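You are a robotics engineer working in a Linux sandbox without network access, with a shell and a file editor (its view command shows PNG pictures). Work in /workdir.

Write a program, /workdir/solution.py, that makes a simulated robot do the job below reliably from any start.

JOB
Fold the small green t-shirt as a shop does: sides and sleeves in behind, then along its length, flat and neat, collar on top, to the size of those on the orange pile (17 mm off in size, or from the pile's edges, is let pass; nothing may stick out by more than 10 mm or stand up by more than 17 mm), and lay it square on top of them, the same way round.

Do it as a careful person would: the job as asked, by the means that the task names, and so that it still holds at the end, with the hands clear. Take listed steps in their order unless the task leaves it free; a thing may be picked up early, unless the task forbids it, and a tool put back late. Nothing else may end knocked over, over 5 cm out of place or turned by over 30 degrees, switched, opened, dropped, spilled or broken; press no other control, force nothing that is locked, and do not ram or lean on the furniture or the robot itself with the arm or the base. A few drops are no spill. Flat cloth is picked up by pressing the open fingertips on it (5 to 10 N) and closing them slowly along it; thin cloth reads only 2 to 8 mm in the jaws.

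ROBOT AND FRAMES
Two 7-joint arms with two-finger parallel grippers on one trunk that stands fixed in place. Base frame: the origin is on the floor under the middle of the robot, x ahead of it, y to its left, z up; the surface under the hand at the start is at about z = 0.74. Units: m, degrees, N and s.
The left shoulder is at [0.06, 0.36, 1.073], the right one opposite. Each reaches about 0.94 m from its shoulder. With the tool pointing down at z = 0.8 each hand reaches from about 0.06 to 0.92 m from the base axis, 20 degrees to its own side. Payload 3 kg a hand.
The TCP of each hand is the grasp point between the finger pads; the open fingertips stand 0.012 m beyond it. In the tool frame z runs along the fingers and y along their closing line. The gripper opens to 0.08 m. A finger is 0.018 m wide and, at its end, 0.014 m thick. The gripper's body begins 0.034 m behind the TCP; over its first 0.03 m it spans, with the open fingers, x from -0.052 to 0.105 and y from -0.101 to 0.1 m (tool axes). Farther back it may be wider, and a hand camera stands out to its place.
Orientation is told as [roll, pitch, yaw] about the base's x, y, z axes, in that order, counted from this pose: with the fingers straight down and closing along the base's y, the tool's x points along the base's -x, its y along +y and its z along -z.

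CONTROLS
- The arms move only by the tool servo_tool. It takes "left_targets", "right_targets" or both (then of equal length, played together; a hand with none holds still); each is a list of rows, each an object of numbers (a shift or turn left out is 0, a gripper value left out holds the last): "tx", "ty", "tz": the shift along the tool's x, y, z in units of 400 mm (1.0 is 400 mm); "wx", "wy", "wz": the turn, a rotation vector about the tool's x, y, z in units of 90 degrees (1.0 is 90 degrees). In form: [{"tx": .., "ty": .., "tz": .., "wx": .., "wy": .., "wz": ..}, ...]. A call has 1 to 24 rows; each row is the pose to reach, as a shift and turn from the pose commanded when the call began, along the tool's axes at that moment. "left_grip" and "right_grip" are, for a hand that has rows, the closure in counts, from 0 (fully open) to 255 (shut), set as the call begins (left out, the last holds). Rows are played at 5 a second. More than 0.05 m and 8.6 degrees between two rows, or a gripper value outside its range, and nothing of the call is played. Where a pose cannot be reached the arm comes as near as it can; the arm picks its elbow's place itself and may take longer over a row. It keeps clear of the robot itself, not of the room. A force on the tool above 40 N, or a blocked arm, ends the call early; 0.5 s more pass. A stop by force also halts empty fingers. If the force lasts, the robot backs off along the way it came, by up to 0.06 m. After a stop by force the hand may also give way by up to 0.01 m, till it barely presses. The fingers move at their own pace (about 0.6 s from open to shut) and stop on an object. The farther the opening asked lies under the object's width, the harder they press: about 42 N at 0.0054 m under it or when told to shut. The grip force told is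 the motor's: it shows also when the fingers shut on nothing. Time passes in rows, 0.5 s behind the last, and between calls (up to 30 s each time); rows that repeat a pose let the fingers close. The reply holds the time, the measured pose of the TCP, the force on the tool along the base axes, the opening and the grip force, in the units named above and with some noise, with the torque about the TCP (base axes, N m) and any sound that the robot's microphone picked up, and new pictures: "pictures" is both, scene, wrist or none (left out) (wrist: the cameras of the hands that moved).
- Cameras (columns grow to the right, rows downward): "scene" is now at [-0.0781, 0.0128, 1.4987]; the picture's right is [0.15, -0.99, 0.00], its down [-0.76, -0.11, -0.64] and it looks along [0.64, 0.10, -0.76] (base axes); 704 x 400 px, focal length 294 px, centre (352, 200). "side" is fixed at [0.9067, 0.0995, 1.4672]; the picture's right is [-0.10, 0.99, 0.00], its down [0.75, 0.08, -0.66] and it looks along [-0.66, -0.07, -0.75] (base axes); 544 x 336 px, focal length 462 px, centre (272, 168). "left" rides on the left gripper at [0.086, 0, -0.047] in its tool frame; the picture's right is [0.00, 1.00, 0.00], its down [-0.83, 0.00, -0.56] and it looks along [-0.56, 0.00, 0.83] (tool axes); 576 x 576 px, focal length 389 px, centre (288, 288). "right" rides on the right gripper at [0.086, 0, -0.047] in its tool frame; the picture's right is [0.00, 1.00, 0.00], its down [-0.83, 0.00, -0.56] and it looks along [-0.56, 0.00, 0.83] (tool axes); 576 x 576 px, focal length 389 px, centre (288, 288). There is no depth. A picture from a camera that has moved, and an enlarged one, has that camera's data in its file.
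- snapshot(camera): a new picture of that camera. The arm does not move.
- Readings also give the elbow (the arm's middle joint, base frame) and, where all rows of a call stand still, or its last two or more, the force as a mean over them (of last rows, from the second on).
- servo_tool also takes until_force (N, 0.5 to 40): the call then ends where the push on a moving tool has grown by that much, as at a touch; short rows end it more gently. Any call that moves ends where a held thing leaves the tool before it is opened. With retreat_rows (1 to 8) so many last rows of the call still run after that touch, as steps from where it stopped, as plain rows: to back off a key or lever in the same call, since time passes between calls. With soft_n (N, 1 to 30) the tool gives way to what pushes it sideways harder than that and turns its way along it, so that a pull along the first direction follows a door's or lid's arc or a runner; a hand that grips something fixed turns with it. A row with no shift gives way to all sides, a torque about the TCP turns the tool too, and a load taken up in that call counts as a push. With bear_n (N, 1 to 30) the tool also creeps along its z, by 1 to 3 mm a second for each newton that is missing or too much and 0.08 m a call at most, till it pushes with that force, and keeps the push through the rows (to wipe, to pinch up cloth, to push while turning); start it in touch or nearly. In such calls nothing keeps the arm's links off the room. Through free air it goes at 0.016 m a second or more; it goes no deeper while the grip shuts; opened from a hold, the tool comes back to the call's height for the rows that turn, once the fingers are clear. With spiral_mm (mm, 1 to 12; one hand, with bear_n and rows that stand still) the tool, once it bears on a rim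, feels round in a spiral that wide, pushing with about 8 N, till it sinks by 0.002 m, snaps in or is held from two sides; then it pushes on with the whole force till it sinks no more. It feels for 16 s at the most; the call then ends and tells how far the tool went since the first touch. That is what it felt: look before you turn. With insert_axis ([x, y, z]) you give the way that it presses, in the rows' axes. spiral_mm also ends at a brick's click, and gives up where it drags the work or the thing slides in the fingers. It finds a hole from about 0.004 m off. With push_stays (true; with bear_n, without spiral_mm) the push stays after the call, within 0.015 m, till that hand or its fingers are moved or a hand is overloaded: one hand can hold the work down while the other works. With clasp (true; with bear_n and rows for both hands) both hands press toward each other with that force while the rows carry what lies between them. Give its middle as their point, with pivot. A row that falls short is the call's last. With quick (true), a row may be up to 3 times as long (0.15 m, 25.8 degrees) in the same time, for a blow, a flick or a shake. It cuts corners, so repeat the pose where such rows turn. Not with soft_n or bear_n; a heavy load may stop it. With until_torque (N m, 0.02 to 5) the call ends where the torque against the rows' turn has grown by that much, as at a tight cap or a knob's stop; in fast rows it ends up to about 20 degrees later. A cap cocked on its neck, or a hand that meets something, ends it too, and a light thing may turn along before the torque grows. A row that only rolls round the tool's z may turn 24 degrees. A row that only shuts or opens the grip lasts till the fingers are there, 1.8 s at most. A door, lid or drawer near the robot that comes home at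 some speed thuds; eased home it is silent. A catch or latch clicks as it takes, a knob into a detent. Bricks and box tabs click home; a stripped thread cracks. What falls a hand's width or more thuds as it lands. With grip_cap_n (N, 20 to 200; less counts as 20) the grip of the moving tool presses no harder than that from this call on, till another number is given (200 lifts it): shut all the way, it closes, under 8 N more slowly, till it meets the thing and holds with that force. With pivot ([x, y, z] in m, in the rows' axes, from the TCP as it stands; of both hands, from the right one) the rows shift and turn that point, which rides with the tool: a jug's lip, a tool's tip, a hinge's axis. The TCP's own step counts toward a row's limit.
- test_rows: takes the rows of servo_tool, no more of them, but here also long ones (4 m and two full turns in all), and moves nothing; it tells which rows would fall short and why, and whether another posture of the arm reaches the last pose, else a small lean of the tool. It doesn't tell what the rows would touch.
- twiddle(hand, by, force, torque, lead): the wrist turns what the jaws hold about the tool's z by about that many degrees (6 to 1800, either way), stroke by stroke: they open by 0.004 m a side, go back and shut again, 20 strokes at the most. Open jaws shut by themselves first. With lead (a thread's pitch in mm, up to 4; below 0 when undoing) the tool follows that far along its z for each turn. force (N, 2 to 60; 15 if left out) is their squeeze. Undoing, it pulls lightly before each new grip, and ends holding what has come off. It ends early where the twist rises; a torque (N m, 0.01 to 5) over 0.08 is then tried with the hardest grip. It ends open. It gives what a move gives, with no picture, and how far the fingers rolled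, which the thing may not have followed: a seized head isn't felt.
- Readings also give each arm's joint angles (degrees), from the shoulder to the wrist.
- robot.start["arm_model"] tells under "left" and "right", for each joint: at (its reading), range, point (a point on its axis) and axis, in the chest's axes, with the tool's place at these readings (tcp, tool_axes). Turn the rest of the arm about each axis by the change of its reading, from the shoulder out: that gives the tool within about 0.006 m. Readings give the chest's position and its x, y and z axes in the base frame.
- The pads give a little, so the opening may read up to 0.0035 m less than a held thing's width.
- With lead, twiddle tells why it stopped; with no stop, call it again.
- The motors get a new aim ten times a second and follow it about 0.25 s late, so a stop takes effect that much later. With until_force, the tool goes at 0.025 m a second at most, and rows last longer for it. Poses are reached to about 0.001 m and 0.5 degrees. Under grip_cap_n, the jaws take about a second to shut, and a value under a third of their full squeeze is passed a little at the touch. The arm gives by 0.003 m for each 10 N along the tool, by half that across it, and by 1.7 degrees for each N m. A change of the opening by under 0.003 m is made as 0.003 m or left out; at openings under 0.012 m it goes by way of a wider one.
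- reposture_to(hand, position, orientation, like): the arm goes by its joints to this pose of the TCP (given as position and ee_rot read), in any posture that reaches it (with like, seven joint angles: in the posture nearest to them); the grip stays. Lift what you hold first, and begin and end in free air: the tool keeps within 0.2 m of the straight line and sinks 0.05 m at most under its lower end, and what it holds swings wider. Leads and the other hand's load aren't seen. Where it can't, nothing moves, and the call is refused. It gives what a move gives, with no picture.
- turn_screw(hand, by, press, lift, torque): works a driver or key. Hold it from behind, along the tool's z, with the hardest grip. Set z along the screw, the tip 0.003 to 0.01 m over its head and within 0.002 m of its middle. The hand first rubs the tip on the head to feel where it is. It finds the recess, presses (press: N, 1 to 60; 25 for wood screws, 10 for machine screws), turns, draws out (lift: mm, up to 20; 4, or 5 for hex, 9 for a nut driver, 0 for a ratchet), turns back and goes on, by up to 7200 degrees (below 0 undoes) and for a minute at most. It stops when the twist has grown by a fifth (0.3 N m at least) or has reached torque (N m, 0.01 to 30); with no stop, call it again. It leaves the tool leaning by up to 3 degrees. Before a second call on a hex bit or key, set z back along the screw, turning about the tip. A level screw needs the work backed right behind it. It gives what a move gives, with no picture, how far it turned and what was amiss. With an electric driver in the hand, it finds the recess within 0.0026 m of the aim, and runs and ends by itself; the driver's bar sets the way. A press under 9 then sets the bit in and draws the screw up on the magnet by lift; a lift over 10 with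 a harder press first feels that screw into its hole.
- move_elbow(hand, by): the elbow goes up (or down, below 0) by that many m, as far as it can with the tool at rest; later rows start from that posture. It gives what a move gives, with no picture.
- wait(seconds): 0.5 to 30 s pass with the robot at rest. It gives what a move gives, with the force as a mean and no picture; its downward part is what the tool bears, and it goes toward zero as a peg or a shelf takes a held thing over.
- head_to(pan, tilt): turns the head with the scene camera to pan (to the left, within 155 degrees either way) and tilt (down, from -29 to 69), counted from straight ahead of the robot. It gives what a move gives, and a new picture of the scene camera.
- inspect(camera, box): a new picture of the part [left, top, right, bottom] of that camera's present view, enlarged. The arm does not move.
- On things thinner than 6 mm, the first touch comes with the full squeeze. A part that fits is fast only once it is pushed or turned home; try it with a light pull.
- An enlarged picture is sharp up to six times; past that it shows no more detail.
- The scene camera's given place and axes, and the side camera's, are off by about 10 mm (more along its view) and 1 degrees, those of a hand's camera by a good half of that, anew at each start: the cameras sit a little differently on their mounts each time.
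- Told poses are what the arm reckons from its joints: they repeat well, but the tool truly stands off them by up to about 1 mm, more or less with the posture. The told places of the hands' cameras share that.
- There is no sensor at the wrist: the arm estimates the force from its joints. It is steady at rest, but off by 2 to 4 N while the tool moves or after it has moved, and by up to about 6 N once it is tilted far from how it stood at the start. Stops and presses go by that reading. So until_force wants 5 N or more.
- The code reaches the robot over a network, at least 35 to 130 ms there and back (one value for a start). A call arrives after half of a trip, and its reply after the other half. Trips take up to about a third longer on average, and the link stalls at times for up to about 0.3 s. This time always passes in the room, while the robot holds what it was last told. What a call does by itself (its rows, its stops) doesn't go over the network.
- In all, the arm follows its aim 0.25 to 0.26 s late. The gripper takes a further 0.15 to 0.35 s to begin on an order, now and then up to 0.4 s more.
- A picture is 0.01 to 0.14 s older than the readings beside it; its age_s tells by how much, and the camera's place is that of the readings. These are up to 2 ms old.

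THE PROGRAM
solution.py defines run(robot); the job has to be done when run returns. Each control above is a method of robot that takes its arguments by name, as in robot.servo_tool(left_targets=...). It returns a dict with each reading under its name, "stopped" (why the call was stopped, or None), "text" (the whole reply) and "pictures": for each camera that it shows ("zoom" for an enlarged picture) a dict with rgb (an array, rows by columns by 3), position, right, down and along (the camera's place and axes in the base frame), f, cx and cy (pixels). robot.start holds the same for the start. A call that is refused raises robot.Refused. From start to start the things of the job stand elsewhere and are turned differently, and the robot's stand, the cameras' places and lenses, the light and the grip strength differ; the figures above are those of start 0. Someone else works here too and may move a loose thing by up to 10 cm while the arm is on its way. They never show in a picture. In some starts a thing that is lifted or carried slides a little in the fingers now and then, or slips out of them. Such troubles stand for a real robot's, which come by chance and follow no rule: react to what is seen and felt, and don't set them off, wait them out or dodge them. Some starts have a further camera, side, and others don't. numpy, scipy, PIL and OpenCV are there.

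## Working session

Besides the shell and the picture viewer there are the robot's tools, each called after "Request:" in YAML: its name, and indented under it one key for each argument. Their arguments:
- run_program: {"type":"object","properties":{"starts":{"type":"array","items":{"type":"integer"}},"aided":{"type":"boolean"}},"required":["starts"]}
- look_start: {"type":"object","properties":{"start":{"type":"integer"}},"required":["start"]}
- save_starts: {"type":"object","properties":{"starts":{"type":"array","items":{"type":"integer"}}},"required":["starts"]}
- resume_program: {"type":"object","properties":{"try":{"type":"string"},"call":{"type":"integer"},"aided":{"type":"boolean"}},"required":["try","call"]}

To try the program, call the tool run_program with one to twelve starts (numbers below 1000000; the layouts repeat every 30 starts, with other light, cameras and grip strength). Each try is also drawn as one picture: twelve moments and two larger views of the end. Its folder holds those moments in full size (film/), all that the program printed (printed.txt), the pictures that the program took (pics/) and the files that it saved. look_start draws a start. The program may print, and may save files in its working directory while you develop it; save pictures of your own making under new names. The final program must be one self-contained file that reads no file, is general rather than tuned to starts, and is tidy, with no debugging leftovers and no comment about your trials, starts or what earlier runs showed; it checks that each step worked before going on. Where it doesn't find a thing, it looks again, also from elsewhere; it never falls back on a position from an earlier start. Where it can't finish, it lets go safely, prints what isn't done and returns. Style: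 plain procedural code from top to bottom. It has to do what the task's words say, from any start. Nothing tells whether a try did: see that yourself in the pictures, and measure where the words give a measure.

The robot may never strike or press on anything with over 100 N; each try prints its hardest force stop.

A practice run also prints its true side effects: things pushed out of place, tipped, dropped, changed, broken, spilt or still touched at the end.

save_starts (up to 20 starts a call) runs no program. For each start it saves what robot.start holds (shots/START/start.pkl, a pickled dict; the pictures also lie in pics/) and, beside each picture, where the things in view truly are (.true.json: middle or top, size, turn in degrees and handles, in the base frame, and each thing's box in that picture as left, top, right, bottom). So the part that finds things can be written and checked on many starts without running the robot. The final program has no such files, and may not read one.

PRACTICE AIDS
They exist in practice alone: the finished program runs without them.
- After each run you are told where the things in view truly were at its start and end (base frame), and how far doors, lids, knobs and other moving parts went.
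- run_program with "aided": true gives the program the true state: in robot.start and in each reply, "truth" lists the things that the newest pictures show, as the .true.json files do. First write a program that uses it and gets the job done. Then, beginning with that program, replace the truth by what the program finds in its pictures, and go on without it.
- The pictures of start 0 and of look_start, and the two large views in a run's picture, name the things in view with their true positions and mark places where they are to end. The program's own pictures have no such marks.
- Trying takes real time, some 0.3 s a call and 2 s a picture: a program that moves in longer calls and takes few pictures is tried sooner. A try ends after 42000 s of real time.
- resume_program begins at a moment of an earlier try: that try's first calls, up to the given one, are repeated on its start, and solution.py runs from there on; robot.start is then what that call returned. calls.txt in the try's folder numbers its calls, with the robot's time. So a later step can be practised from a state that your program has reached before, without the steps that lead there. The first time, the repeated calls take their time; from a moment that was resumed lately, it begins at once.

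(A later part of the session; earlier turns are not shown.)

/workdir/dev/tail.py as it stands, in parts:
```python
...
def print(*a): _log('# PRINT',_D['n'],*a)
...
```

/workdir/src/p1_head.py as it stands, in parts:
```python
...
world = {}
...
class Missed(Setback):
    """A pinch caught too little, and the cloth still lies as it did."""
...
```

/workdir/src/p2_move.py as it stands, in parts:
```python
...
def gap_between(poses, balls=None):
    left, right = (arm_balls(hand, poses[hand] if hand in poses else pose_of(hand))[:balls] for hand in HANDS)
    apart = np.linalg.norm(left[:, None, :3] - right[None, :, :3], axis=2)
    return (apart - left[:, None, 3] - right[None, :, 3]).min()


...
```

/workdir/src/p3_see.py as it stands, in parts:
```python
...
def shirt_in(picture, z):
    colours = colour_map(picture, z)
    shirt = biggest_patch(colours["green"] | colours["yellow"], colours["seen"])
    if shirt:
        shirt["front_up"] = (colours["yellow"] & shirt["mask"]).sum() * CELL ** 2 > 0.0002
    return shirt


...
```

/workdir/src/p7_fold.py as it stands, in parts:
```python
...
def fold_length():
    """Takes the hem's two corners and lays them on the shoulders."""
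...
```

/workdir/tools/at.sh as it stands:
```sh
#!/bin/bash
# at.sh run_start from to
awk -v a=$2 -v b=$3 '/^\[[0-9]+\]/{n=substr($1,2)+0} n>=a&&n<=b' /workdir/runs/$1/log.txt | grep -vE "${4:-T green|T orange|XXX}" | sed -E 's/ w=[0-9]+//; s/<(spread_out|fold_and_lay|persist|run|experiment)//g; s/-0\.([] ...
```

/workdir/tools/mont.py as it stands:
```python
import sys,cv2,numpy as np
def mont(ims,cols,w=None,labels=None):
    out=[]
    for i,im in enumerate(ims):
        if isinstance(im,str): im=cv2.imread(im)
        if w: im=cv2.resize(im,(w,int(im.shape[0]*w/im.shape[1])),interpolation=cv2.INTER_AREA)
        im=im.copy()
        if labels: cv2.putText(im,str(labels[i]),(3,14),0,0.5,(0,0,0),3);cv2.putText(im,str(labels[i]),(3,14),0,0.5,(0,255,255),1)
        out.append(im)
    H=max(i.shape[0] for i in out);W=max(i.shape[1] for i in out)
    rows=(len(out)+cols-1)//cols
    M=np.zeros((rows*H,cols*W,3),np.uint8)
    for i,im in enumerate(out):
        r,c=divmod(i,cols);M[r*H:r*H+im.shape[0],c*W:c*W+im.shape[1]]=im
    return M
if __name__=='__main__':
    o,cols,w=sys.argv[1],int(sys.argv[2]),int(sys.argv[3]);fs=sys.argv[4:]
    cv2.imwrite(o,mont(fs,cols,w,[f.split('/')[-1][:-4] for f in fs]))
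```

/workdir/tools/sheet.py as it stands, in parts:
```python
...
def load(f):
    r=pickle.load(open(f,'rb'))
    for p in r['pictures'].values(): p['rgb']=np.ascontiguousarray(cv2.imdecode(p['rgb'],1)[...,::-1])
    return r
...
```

View /workdir/view/b.png

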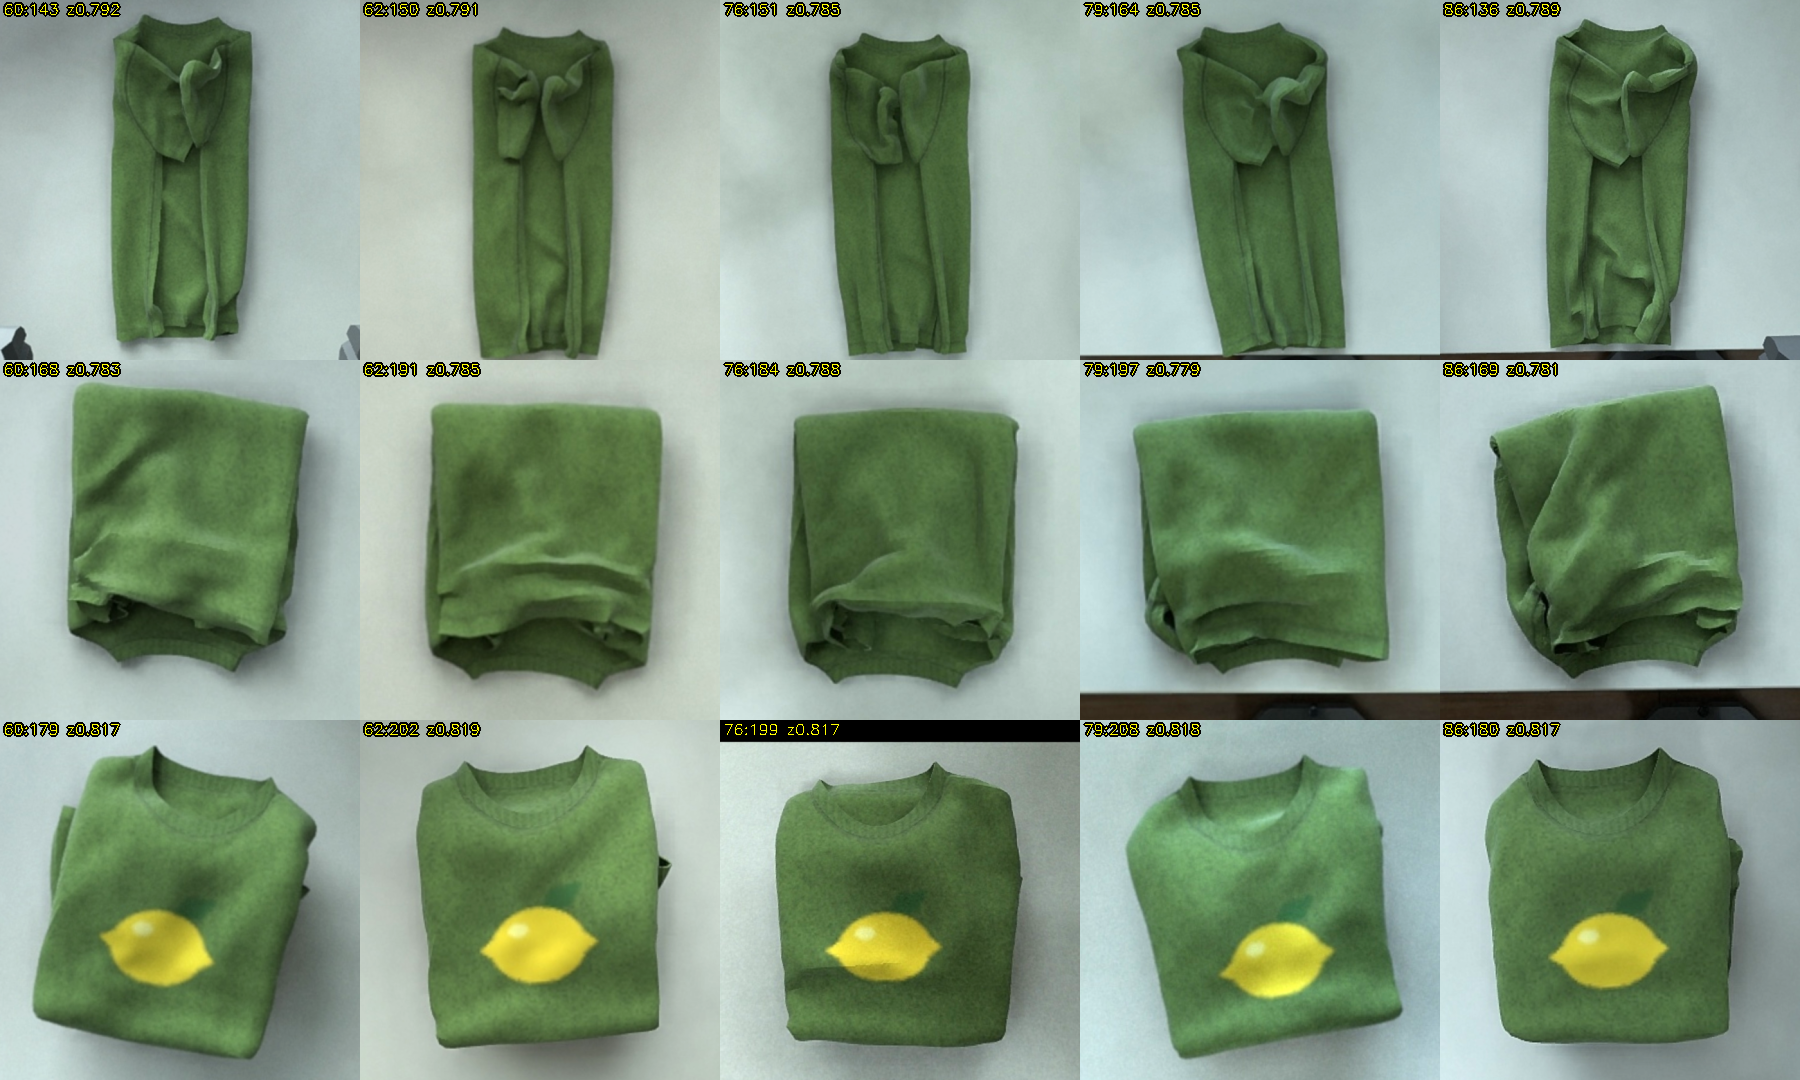

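```bash
cd /workdir && cat > tools/res.py <<'E'
# res.py pat: true rectangles of the packet (face down, laid, end) against the pile
import sys,glob,re,numpy as np
def rect(l):
    c=np.array(eval(l.split('corners ')[1])); neck=np.array(eval(l.split('neck ')[1].split(' top')[0]))[:2]
    e=[c[k]-c[k-1] for k in range(4)]; m=c.mean(0); i=int(np.argmax([x@(neck-m)/np.linalg.norm(x) for x in e]))
    return c,(np.linalg.norm(e[i])+np.linalg.norm(e[i-2]))/2,(np.linalg.norm(e[i-1])+np.linalg.norm(e[i-3]))/2,float(l.split('top ')[1].split()[0])
for d in sorted(sum([glob.glob('/workdir/runs/'+q) for q in sys.argv[1].split(',')],[]),key=lambda s:int(re.findall(r'start(\d+)',s)[0])):
    g=o=None;out=[];L=open(d+'/log.txt').read().split('\n')
    for i,l in enumerate(L):
        if 'T green' in l: g=l
        if 'T orange' in l and 'T orange' not in L[i-1]: o=l
        m=re.match(r'# (\d+) (packet|laid|mark) ?(\w*)',l)
        if m and g:
            c,a,b,z=rect(g)
            if m.group(2)=='packet':
                if 'laid' not in L[i+1]: out.append('%s:%dx%d z%d'%(m.group(1),a*1000,b*1000,z*1000-740))
            elif o:
                p=np.array(eval(o.split()[2]))[:2]; y=np.radians(float(o.split()[3])); q=(c-p)@np.array([[np.cos(y),np.sin(y)],[-np.sin(y),np.cos(y)]]).T
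                q=q[np.argsort(np.arctan2(q[:,1],q[:,0]))]
                out.append('%s %s:%dx%d z%d %s'%(m.group(2).upper()+m.group(3),m.group(1),a*1000,b*1000,z*1000-782,(q*1000).round().astype(int).tolist()))
    print(d.split('start')[1]+')',' | '.join(out))
E
python tools/res.py '020_*'; tools/at.sh 020_start71 89 91 "T orange|  q"; tools/at.sh 020_start61 124 126 "T orange|  q"; tools/at.sh 020_start66 202 205 "T orange|T green"; for a in "62 177 178" "76 205 206" "86 186 187"; do set -- $a; tools/at.sh 020_start$1 $2 $3 "T orange|T green|TXT|PRINT"; done
```

```text
60) 152:189x183 z44 | 164:191x183 z43 | 168:191x183 z43 | LAID 179:211x186 z35 [[-113, -90], [90, -106], [105, 86], [-114, 91]]
61) 
62) 159:199x177 z50 | 171:198x176 z45 | 191:198x176 z45 | LAID 202:216x179 z37 [[-109, -94], [108, -85], [94, 97], [-123, 81]]
64) 
66) 173:190x177 z44 | 181:190x181 z42 | 198:190x181 z42
71) 
76) 160:202x169 z49 | 172:202x169 z48 | 184:202x169 z48 | LAID 199:207x185 z35 [[-104, -86], [107, -90], [101, 106], [-104, 88]]
79) 173:191x184 z42 | 185:188x184 z39 | 197:188x184 z39 | LAID 208:205x187 z36 [[-113, -87], [94, -100], [94, 89], [-110, 98]]
83) 
86) 145:205x163 z43 | 157:205x164 z41 | 169:205x164 z41 | LAID 180:209x174 z35 [[-105, -89], [103, -83], [102, 85], [-108, 92]]
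[89] t=154.7 stay<pinch<fold_side l:[0.7513,0.3372,0.7548][0,0,-2] F[0,0,5] w0.04 r:[0.4518,0.2674,0.7564][0,-20,-2] F[-2,-1,6] w0.04 
    T green [[0.43,-0.023,0.749],[0.435,0.277,0.753],[0.774,0.354,0.741],[0.79,-0.064,0.758]] neck [0.86,0.115,0.746] top 0.762 corners [[0.43,-0.023],[0.783,-0.09],[0.774,0.354],[0.433,0.282]]
[90] t=160.3 stay<pinch<fold_side l:[0.7524,0.3364,0.7547][0,-1,-2] F[2,0,7] w0.0032 r:[0.4534,0.2669,0.7566][0,-20,-2] F[-1,-4,8] w0.0035 
    T green [[0.425,-0.007,0.749],[0.447,0.267,0.757],[0.774,0.341,0.741],[0.782,-0.059,0.758]] neck [0.853,0.12,0.747] top 0.761 corners [[0.425,-0.007],[0.774,-0.086],[0.788,0.333],[0.434,0.267]]
# 90 pinch [0.0032,0.0035]
[91] t=164.0 carry<fold_side l:[0.7419,0.1131,0.7633][0,0,-2] F[2,1,1] w0.0032 r:[0.4466,0.1921,0.7598][0,-20,-2] F[-1,-1,3] w0.0035 
    T green [[0.425,-0.01,0.749],[0.44,0.193,0.76],[0.755,0.118,0.756],[0.781,-0.059,0.758]] neck [0.853,0.12,0.744] top 0.777 corners [[0.425,-0.01],[0.773,-0.086],[0.844,0.197],[0.427,0.222]]
# PRINT 91 Not done: the cloth slipped out of the fingers.
[124] t=240.6 stay<pinch<pinch_pair<fold_length l:[0.3953,0.1302,0.7577][8,0,-92] F[-1,0,8] w0.0518 r:[0.402,-0.0103,0.7578][-8,0,88] F[0,-2,4] w0.0518 
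    T green [[0.387,0.025,0.765],[0.384,0.096,0.756],[0.703,0.024,0.757],[0.707,0.101,0.772]] neck [0.8,0.046,0.742] top 0.774 corners [[0.383,-0.026],[0.79,-0.039],[0.786,0.139],[0.375,0.146]]
[125] t=246.2 stay<pinch<pinch_pair<fold_length l:[0.3963,0.13,0.7546][8,0,-92] F[-3,0,8] w0.0051 r:[0.403,-0.0099,0.7557][-8,0,88] F[-1,0,6] w0.0043 
    T green [[0.393,0.025,0.773],[0.387,0.097,0.763],[0.702,0.024,0.757],[0.706,0.101,0.772]] neck [0.8,0.046,0.742] top 0.774 corners [[0.403,-0.026],[0.79,-0.039],[0.786,0.139],[0.396,0.142]]
# 125 pinch [0.0051,0.0043]
[126] t=251.2 carry<carry_pair<fold_length l:[0.724,0.1207,0.7748][0,0,-97] F[-2,-1,0] w0.0048 r:[0.7198,-0.0196,0.773][0,0,83] F[0,2,-1] w0.0043 
    T green [[0.735,0.007,0.782],[0.748,0.09,0.771],[0.7,0.022,0.753],[0.702,0.098,0.75]] neck [0.797,0.044,0.742] top 0.783 corners [[0.574,-0.035],[0.786,-0.041],[0.784,0.137],[0.576,0.142]]
# PRINT 126 Not done: the cloth slipped out of the fingers.
[202] t=378.8 stay<pinch<pinch_pair<lay_on_pile l:[0.6275,0.1911,0.7614][0,0,-86] F[0,0,6] w0.0073 r:[0.6349,0.0384,0.7601][0,0,95] F[-1,2,6] w0.0062 
    q [4,38,12,115,-16,28,-58] [24,53,13,87,-15,42,-52]
# 202 pinch [0.0073,0.0062]
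[203] t=381.9 carry<carry_pair<lay_on_pile l:[0.5281,0.1844,1.032][0,0,-86] F[1,-1,-1] w0.0073 r:[0.5342,0.0311,1.03][0,0,95] F[2,0,-1] w0.0057 
    q [-1,-6,21,131,3,55,-67] [20,14,21,107,-6,60,-51]
[204] t=385.7 carry<carry_pair<lay_on_pile l:[0.7542,-0.1279,1.033][14,-24,-66] F[0,1,0] w0.0068 r:[0.8206,-0.2704,1.034][-4,1,117] F[-1,0,0] w0.0057 
    q [24,48,17,64,-17,43,-20] [-1,42,12,63,-9,72,-107]
[205] t=388.4 carry<carry_pair<lay_on_pile l:[0.6471,-0.178,0.848][2,-7,-63] F[1,1,1] w0.0068 r:[0.7021,-0.3256,0.8408][0,0,117] F[1,1,-2] w0.0057 
    TXT left hand out of reach, approached as far as the arm can: row 11 (row 11: the arm would meet the other arm; short by 0.016 m and 1.0 degrees)
    q [33,59,16,63,-16,53,-14] [-8,34,12,106,-10,40,-108]
# PRINT 205 Not done: a hand fell short of its place.
[177] t=341.0 push<slide_pile<fetch_pile l:[0.4005,0.5198,1.05][0,0,-60] F[1,0,-1] w0.0798 r:[0.5306,-0.5093,0.7602][0,30,-122] F[0,0,0] w0.0795 
    q [-23,-29,-2,151,-1,58,-84] [-26,29,4,132,66,30,39]
[178] t=345.8 push<slide_pile<fetch_pile l:[0.4004,0.5199,1.05][0,0,-60] F[1,-2,-2] w0.0798 r:[0.6396,-0.3587,0.7646][0,30,-98] F[-1,-1,0] w0.0795 STOP stopped in row 21 (right hand): the force on the tool passed its limit at 40 N (the readings are fro
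    q [-23,-29,-2,151,-1,58,-84] [-11,37,7,116,49,36,50]
[205] t=417.0 push<slide_pile<return_pile l:[0.3996,0.5205,1.05][0,0,-60] F[0,0,3] w0.0799 r:[0.5017,-0.2226,0.7605][0,30,94] F[1,-1,1] w0.0799 
    q [-24,-29,-2,151,-1,58,-85] [-9,34,32,130,-64,54,-20]
[206] t=419.6 push<slide_pile<return_pile l:[0.3999,0.5203,1.05][0,0,-60] F[0,0,2] w0.0799 r:[0.5211,-0.3084,0.7641][0,30,85] F[1,0,1] w0.0799 STOP stopped in row 11 (right hand): the force on the tool passed its limit at 40 N (the readings are fro
    q [-24,-29,-2,151,-1,58,-84] [-17,32,29,130,-63,51,-22]
[186] t=356.0 push<slide_pile<return_pile l:[0.7031,0.0264,0.7598][0,30,94] F[-1,1,3] w0.08 r:[0.3984,-0.5193,1.05][0,0,60] F[0,0,1] w0.08 
    q [11,54,16,90,31,28,86] [-33,-30,8,151,4,58,-89]
[187] t=358.4 push<slide_pile<return_pile l:[0.7139,-0.0456,0.7646][0,30,89] F[0,2,4] w0.08 r:[0.3982,-0.5195,1.05][0,0,60] F[0,0,0] w0.08 STOP stopped in row 9 (left hand): the force on the tool passed its limit at 40 N (the readings are from 
    q [18,61,14,76,27,34,92] [-33,-30,8,151,4,58,-89]
```

```bash
cd /workdir && cat > tools/off.py <<'E'
# offline access to the program's functions with a logged world
import sys,glob,pickle,re; sys.path.insert(0,'/workdir/tools')
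from sheet import load,ortho,mont
exec(''.join(open(f).read() for f in sorted(glob.glob('/workdir/src/p[1-9]_*.py'))))
def trace(*a): print(*[np.round(x,3) if isinstance(x,(float,np.ndarray)) else x for x in a])
def at(run,n):
    r=load('/workdir/runs/%s/r%03d.pkl'%(run,n)); world.update(r['world']); h,p=list(r['pictures'].items())[0]
    return dict(p,mount=world['mount'].get(h,np.zeros(6)))
E
cat > /tmp/t4.py <<'E'
exec(open('/workdir/tools/off.py').read())
for run,n in (('020_start64',105),('020_start83',107)):
    p=at(run,n)
    find_shirt=lambda g,z=0.745,h=0: shirt_in(p,z)
    def pinch(poses,*a):
        print({h:np.round(q,3) for h,q in poses.items()},gap_between(poses,10)); raise Missed()
    try: fold_length()
    except Missed: pass
ims=[]
for run,n in (('020_start86',45),('020_start86',44),('020_start86',42)):
    try: ims.append(at(run,n)['rgb'][...,::-1])
    except FileNotFoundError: pass
for run,n in (('020_start66',77),('020_start79',75),('020_start62',75)): ims.append(at(run,n)['rgb'][...,::-1])
cv2.imwrite('/workdir/view/a.png',mont(ims,4,400,['']*len(ims)))
E
python /tmp/t4.py; tools/at.sh 020_start86 42 46 "T orange|  q"; for s in 60 62 76 66 79 86; do n=$(grep -E '^# [0-9]+ strip' runs/020_start$s/log.txt | tail -1 | cut -d' ' -f2); echo $s $(tools/at.sh 020_start$s $((n-1)) $((n+9)) "T orange|  q|^\[|^#" | sed -E 's/.*neck \[([0-9.]*),.*/\1/'); done
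```

```text
strip [0.181 0.18  0.179 0.176 0.163] 0.441 [-1.     0.002]
{'left': array([  0.389,   0.204,   0.756, -90.141,   8.029,  11.98 ]), 'right': array([ 3.8400e-01,  6.6000e-02,  7.5600e-01,  8.9859e+01,  8.0000e+00,
       -2.0000e-02])} -0.017685533834991718
strip [0.182 0.181 0.182 0.181 0.169] 0.433 [-0.993 -0.114]
{'left': array([  0.377,   0.239,   0.756, -83.444,   5.208,  24.756]), 'right': array([ 0.388,  0.1  ,  0.756, 96.556,  7.948,  0.913])} -0.06173795416878694
[42] t=47.7 stay<pinch<hold_by_tip_and_tail<shake_out l:[0.4003,0.5207,1.05][0,0,-60] F[-1,2,0] w0.04 r:[0.6468,-0.0734,0.7608][0,0,-35] F[1,1,5] w0.0036 
    T green [[0.717,-0.01,0.741],[0.675,0.039,0.741],[0.648,0.071,0.746],[0.778,-0.068,0.741]] neck [0.675,0.106,0.742] top 0.806 corners [[0.582,0.013],[0.708,-0.114],[0.817,-0.077],[0.695,0.11]]
# 42 pinch [0.0036]
[43] t=53.0 carry<hold_by_tip_and_tail<shake_out l:[0.4003,0.5208,1.05][0,0,-60] F[0,2,1] w0.04 r:[0.5585,0.0842,1.053][7,-6,0] F[-1,-1,1] w0.0032 
    T green [[0.532,0.096,0.859],[0.504,0.098,0.873],[0.533,0.035,0.758],[0.585,-0.017,0.754]] neck [0.525,0.133,0.776] top 1.052 corners [[0.495,0.074],[0.575,-0.028],[0.636,0.066],[0.533,0.139]]
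[44] t=54.6 carry<hold_by_tip_and_tail<shake_out l:[0.4003,0.5208,1.05][0,0,-60] F[1,1,0] w0.04 r:[0.5582,-0.1046,0.9467][0,0,0] F[1,1,1] w0.0032 
    T green [[0.524,-0.097,0.751],[0.501,-0.112,0.767],[0.544,0.066,0.742],[0.592,0.013,0.741]] neck [0.526,0.064,0.75] top 0.945 corners [[0.522,-0.171],[0.578,-0.17],[0.664,0.072],[0.558,0.098]]
[45] t=56.5 hold_by_tip_and_tail<shake_out l:[0.4873,0.2948,1.012][-2,26,179] F[0,2,3] w0.04 r:[0.5585,-0.1043,0.9471][0,0,0] F[0,1,0] w0.0032 
    T green [[0.527,-0.08,0.754],[0.504,-0.084,0.768],[0.544,0.066,0.742],[0.592,0.013,0.741]] neck [0.526,0.064,0.75] top 0.945 corners [[0.517,-0.158],[0.568,-0.168],[0.664,0.072],[0.558,0.098]]
[46] t=56.5 photograph<hold_by_tip_and_tail<shake_out 
    T green [[0.526,-0.081,0.754],[0.504,-0.086,0.767],[0.544,0.065,0.742],[0.592,0.013,0.741]] neck [0.526,0.064,0.75] top 0.945 corners [[0.517,-0.159],[0.568,-0.168],[0.664,0.072],[0.558,0.098]]
# PRINT 46 Spreading the shirt: the hanging end of the shirt is not to be seen.
60 0.796 0.796 0.796 0.796 0.796 0.788 0.786 0.786 0.802 0.802 0.802
62 0.817 0.817 0.817 0.817 0.817 0.805 0.803 0.803 0.803 0.803 0.803
76 0.829 0.829 0.829 0.829 0.829 0.825 0.813 0.813 0.813 0.813 0.813
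66 0.856 0.856 0.856 0.856 0.856 0.844 0.8 0.8 0.803 0.803 0.803
79 0.856 0.856 0.856 0.856 0.856 0.838 0.805 0.804 0.804 0.804 0.804
86 0.853 0.853 0.853 0.853 0.853 0.843 0.801 0.8 0.801 0.801 0.801
```

View /workdir/view/a.png

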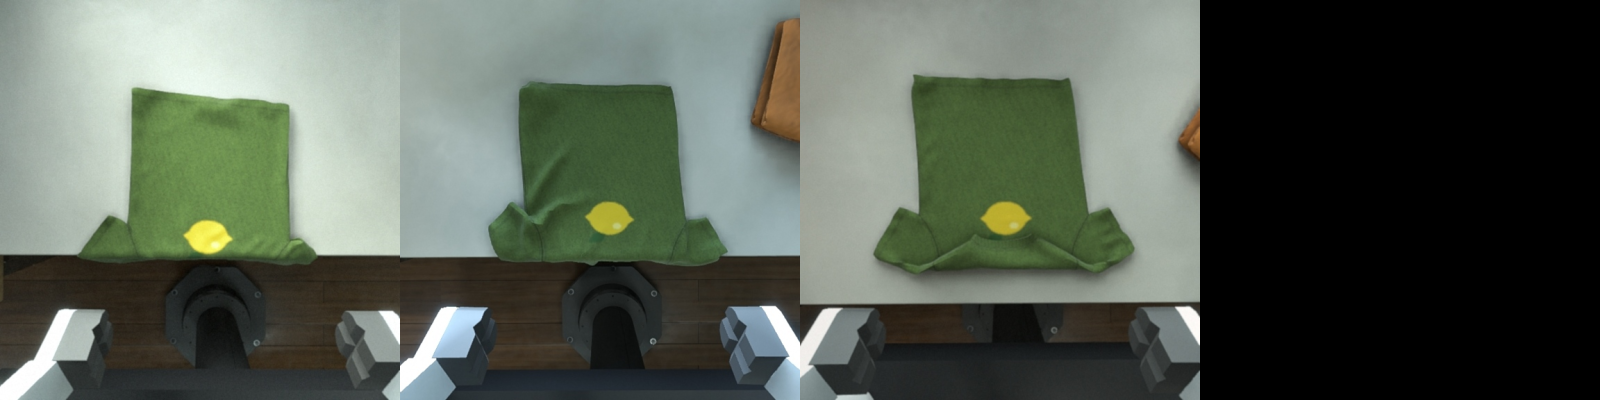

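```bash
cd /workdir && wc -l src/* && cat src/p1_head.py src/p2*.py
```

```text
   93 src/p1_head.py
  183 src/p2_move.py
  179 src/p3_see.py
   66 src/p4_fit.py
  103 src/p5_grip.py
  138 src/p6_spread.py
  134 src/p7_fold.py
  140 src/p8_pile.py
   37 src/p9_main.py
 1073 total
"""Fold the green t-shirt as a shop does and lay it on the orange pile.

The shirt is spread out face down, its sides and sleeves are folded in and its hem is folded up.
Both hands then take the packet by its fold and lay it, front up, on the pile. A pile that the left
hand cannot reach is slid nearer for that and slid back afterwards.

A pose is [x, y, z, yaw, lean x, lean y]; the lean tells where the fingers point, in degrees from
straight down. Places on the shirt are (u, v): u across it, v from the collar towards the hem.
"""
import cv2
import numpy as np
from scipy.ndimage import gaussian_filter1d, map_coordinates
from scipy.optimize import least_squares
from scipy.spatial import cKDTree
from scipy.spatial.transform import Rotation

HANDS = ("left", "right")
SIDE = {"left": 1, "right": -1}
OTHER = {"left": "right", "right": "left"}
SHOULDER = {hand: np.array([0.06, 0.36 * SIDE[hand], 1.073]) for hand in HANDS}
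PARK = {hand: np.array([0.40, 0.52 * SIDE[hand], 1.05, -60 * SIDE[hand], 0, 0]) for hand in HANDS}
PARK_JOINTS = [-25, -29, 0, 151, 0, 58, -85]
FINGERS_DOWN = np.diag([-1.0, 1.0, -1.0])
WRIST_NEAR, WRIST_FAR = 0.275, 0.685        # how far from its shoulder a wrist can be
CAMERA = np.array([0.086, 0.0, -0.047])     # a hand camera's place in the tool frame
CAMERA_LEAN = 34.0
BODY_CORNERS = np.array([[x, s * y, -0.034] for s in (1, -1)
                         for x, y in ((-0.052, 0.02), (-0.032, 0.1), (0.032, 0.1), (0.105, 0.02))])
HAND_BALLS = np.array([[0, y, -0.066, 0.035] for y in (-0.07, -0.035, 0, 0.035, 0.07)]
                      + [[0.086, 0, -0.05, 0.025], [-0.035, 0, -0.05, 0.02],
                         [0, 0, -0.13, 0.048], [0, 0, -0.2, 0.05], [0, 0, -0.27, 0.05]])

TABLE = 0.74
TOUCH = TABLE + 0.012                       # the TCP's height with the fingertips on the table
PILE_HEIGHT = 0.042
PILE_RIM = 0.003                            # the pile's rounded rim, which does not show from above
MAP_ORIGIN, MAP_SHAPE, CELL = np.array([0.1, -0.75]), (1100, 1500), 0.001

# One half of the flat shirt's outline, from the middle of the collar to the middle of the hem.
HALF_OUTLINE = np.array([[0, 0.013], [0.027, 0.009], [0.049, 0], [0.060, 0.012], [0.132, 0.043],
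                         [0.245, 0.106], [0.196, 0.189], [0.159, 0.179], [0.160, 0.427], [0, 0.427]])
HALF_WIDTH, LENGTH = HALF_OUTLINE[-2]

TAPER = 0.016                               # the hem end is folded this much narrower, to hide it under the front
FOLD_ALLOWANCE = (0.037, 0.042)             # cloth taken up by a side fold and its pinch, at the sleeve and at the hem
LENGTH_ALLOWANCE = 0.052
RELEASE_INSET = 0.03

world = {}


class Setback(Exception):
    """A step did not work; the hands let go and the job is taken up from what is seen."""


class FellShort(Setback):
    """A hand did not get to where it was sent."""


class Missed(Setback):
    """A pinch caught too little, and the cloth still lies as it did."""


# ---------------------------------------------------------------- plane geometry

def unit(vector):
    return np.asarray(vector, float) / max(np.linalg.norm(vector), 1e-9)


def heading(vector):
    return np.degrees(np.arctan2(vector[1], vector[0]))


def toward(degrees):
    return np.array([np.cos(np.radians(degrees)), np.sin(np.radians(degrees))])


def left_of(vector):
    return np.array([-vector[1], vector[0]])


def wrap(degrees, middle=0.0):
    return (degrees - middle + 180) % 360 - 180 + middle


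def as_complex(points):
    return points[..., 0] + 1j * points[..., 1]


def as_points(numbers):
    return np.stack([np.real(numbers), np.imag(numbers)], axis=-1)


# ---------------------------------------------------------------- moving the hands

def make_pose(place, z, yaw, lean=(0, 0)):
    return np.array([place[0], place[1], z, yaw, lean[0], lean[1]], float)


def lean_rotation(lean):
    return Rotation.from_rotvec([lean[1], -lean[0], 0], degrees=True).as_matrix()


def tool_axes(pose):
    cos, sin = toward(pose[3])
    return lean_rotation(pose[4:]) @ np.array([[cos, -sin, 0], [sin, cos, 0], [0, 0, 1]]) @ FINGERS_DOWN


def pose_of(hand):
    reading = world["reading"]
    turn = Rotation.from_euler("xyz", reading[hand + "_ee_rot"], degrees=True).as_matrix()
    fingers = -turn[:, 2]
    lean = unit(fingers[:2]) * np.degrees(np.arccos(np.clip(-fingers[2], -1, 1)))
    yaw = heading((lean_rotation(lean).T @ turn)[:, 0])
    return np.array([*reading[hand + "_position"], wrap(yaw, world["yaw"][hand]), *lean])


def shifted(pose, shift=(0, 0), up=0.0):
    return pose + [shift[0], shift[1], up, 0, 0, 0]


def wrist_of(hand, pose):
    fingers = tool_axes(pose)[:, 2]
    flange = pose[:3] - 0.207 * fingers
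    home = SHOULDER[hand] - flange
    return flange + 0.088 * unit(home - (home @ fingers) * fingers)


def reaches(hand, pose, farthest=WRIST_FAR):
    return WRIST_NEAR < np.linalg.norm(wrist_of(hand, pose) - SHOULDER[hand]) < farthest


def leaned(hand, pose):
    """The pose with the least added lean that brings it into reach."""
    outward = pose[:2] - SHOULDER[hand][:2]
    way = unit(outward) * (1 if np.linalg.norm(outward) > 0.5 else -1)
    for degrees in range(0, 76, 2):
        tried = pose + [0, 0, 0, 0, *(way * degrees)]
        if reaches(hand, tried):
            break
    return tried


def headroom(pose):
    """How far the gripper's body and camera stay above the table and the pile."""
    corners = pose[:3] + BODY_CORNERS @ tool_axes(pose).T
    floor = TABLE
    if world["pile"]:
        floor = floor + PILE_HEIGHT * (np.abs(in_pile_axes(world["pile"], corners[:, :2])) < world["pile"]["size"] / 2).all(axis=1)
    return (corners[:, 2] - floor).min()


def arm_balls(hand, pose):
    """Balls (x, y, z, radius) that stand for the hand and the forearm."""
    wrist = wrist_of(hand, pose)
    line = wrist - SHOULDER[hand]
    span = np.linalg.norm(line)
    along = (0.327 ** 2 - 0.393 ** 2 + span ** 2) / (2 * span)
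    upward = unit([0, 0, 1] - line * line[2] / span ** 2)
    elbow = SHOULDER[hand] + line * along / span + upward * np.sqrt(max(0.327 ** 2 - along ** 2, 0))
    forearm = np.c_[np.linspace(wrist, elbow, 6), np.full(6, 0.05)]
    return np.vstack([np.c_[pose[:3] + HAND_BALLS[:, :3] @ tool_axes(pose).T, HAND_BALLS[:, 3]], forearm])


def gap_between(poses, balls=None):
    left, right = (arm_balls(hand, poses[hand] if hand in poses else pose_of(hand))[:balls] for hand in HANDS)
    apart = np.linalg.norm(left[:, None, :3] - right[None, :, :3], axis=2)
    return (apart - left[:, None, 3] - right[None, :, 3]).min()


def steps_along(paths, step, turn):
    """Cuts the hands' paths into steps that are played together."""
    paths = {hand: np.vstack([pose_of(hand), path]) for hand, path in paths.items()}
    steps = []
    for leg in range(len(next(iter(paths.values()))) - 1):
        changes = [path[leg + 1] - path[leg] for path in paths.values()]
        count = int(max(max(np.linalg.norm(c[:3]) / step, np.linalg.norm(c[3:]) / turn) for c in changes)) + 1
        for part in np.arange(1, count + 1) / count:
            steps.append({hand: path[leg] + part * (path[leg + 1] - path[leg]) for hand, path in paths.items()})
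    return steps


def rows_for(start, poses):
    axes = tool_axes(start)
    return [dict(zip(("tx", "ty", "tz", "wx", "wy", "wz"), np.r_[
        axes.T @ (pose[:3] - start[:3]) / 0.4, Rotation.from_matrix(axes.T @ tool_axes(pose)).as_rotvec(degrees=True) / 90].tolist()))
        for pose in poses]


def move(paths, step=0.04, turn=8.0, hold=0, opening=None, **options):
    """Plays a pose or a list of poses for each hand named, and checks that the hands got there."""
    steps = steps_along(paths, step, turn)
    steps += steps[-1:] * hold
    least_gap = min(0.0, gap_between({}, len(HAND_BALLS)) - 0.005)
    least_room = min(0.002, *(headroom(pose_of(hand)) - 0.002 for hand in paths))
    for poses in steps:
        if gap_between(poses, len(HAND_BALLS)) < least_gap:
            raise Setback("the hands would meet")
        if min(headroom(pose) for pose in poses.values()) < least_room:
            raise Setback("a hand would strike the table or the pile")
    feeling = "until_force" in options or "bear_n" in options
    if opening is not None:
        options.update({hand + "_grip": int(round(255 * (1 - opening / 0.08))) for hand in paths})
    start = {hand: pose_of(hand) for hand in paths}
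    for first in range(0, len(steps), 24):
        batch = steps[first:first + 24]
        for hand in paths:
            options[hand + "_targets"] = rows_for(start[hand], [poses[hand] for poses in batch])
        try:
            reply = world["reading"] = world["robot"].servo_tool(**options)
        except world["robot"].Refused as refusal:
            raise Setback(f"a move was refused: {refusal}")
        for hand in paths:
            world["yaw"][hand] = min(batch, key=lambda poses: np.linalg.norm(
                np.r_[poses[hand][:3] - pose_of(hand)[:3], 0.1 * (tool_axes(poses[hand]) - tool_axes(pose_of(hand))).ravel()]))[hand][3]
        if reply["stopped"] and "until_force" in options:
            break
        if reply["stopped"]:
            raise Setback(f"a move was stopped: {reply['stopped']}")
        start = batch[-1]
        if not feeling and any(np.linalg.norm(pose_of(h)[:3] - start[h][:3]) > 0.02 for h in paths):
            raise FellShort("a hand fell short of its place")
    return reply


def stay(hands, **options):
    return move({hand: pose_of(hand) for hand in hands}, **options)


def free_paths(goals):
    """Paths through free air that keep the arms apart."""
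    least_gap = min(0.03, gap_between({}) - 0.005, gap_between(goals) - 0.005)
    for spread in (0.0, 0.08, 0.16, 0.24):
        paths = {}
        for hand, goal in goals.items():
            ends = [shifted(pose, (0, spread * SIDE[hand]), max(0.0, 0.88 - pose[2])) for pose in (pose_of(hand), goal)]
            paths[hand] = [leaned(hand, pose) for pose in np.linspace(*ends, 3)] + [goal]
        if all(gap_between(poses) > least_gap for poses in steps_along(paths, 0.05, 10)):
            break
    return paths


def travel(goals, opening=0.08):
    """Takes empty hands to their goals, if need be by way of their parking places; a hand with no goal is parked."""
    goals = {hand: goals.get(hand, PARK[hand]) for hand in HANDS}
    try:
        move(free_paths(goals), step=0.08, turn=18, opening=opening, quick=True)
    except FellShort:
        park()
        move(free_paths(goals), opening=opening)


def park():
    """Parks the hands, nearer one first, and sets the elbows upright."""
    for hand in sorted(HANDS, key=lambda hand: pose_of(hand)[0]):
        try:
            move({hand: free_paths({hand: PARK[hand]})[hand]}, step=0.08, turn=18, opening=0.08, quick=True)
        except FellShort:
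            pass
        try:
            world["reading"] = world["robot"].reposture_to(
                hand=hand, position=PARK[hand][:3].tolist(), orientation=[0, 0, PARK[hand][3]], like=PARK_JOINTS)
            world["yaw"][hand] = PARK[hand][3]
        except world["robot"].Refused as refusal:
            print(f"The {hand} elbow stays as it is: {refusal}")


def elbows_wandered():
    return any(abs(world["reading"][hand + "_joint angles"][2]) > 45 for hand in HANDS)


def all_in_reach(paths):
    rows = {hand + "_targets": rows_for(pose_of(hand), path) for hand, path in paths.items()}
    return "every row is in reach" in world["robot"].test_rows(**rows)["text"]
```

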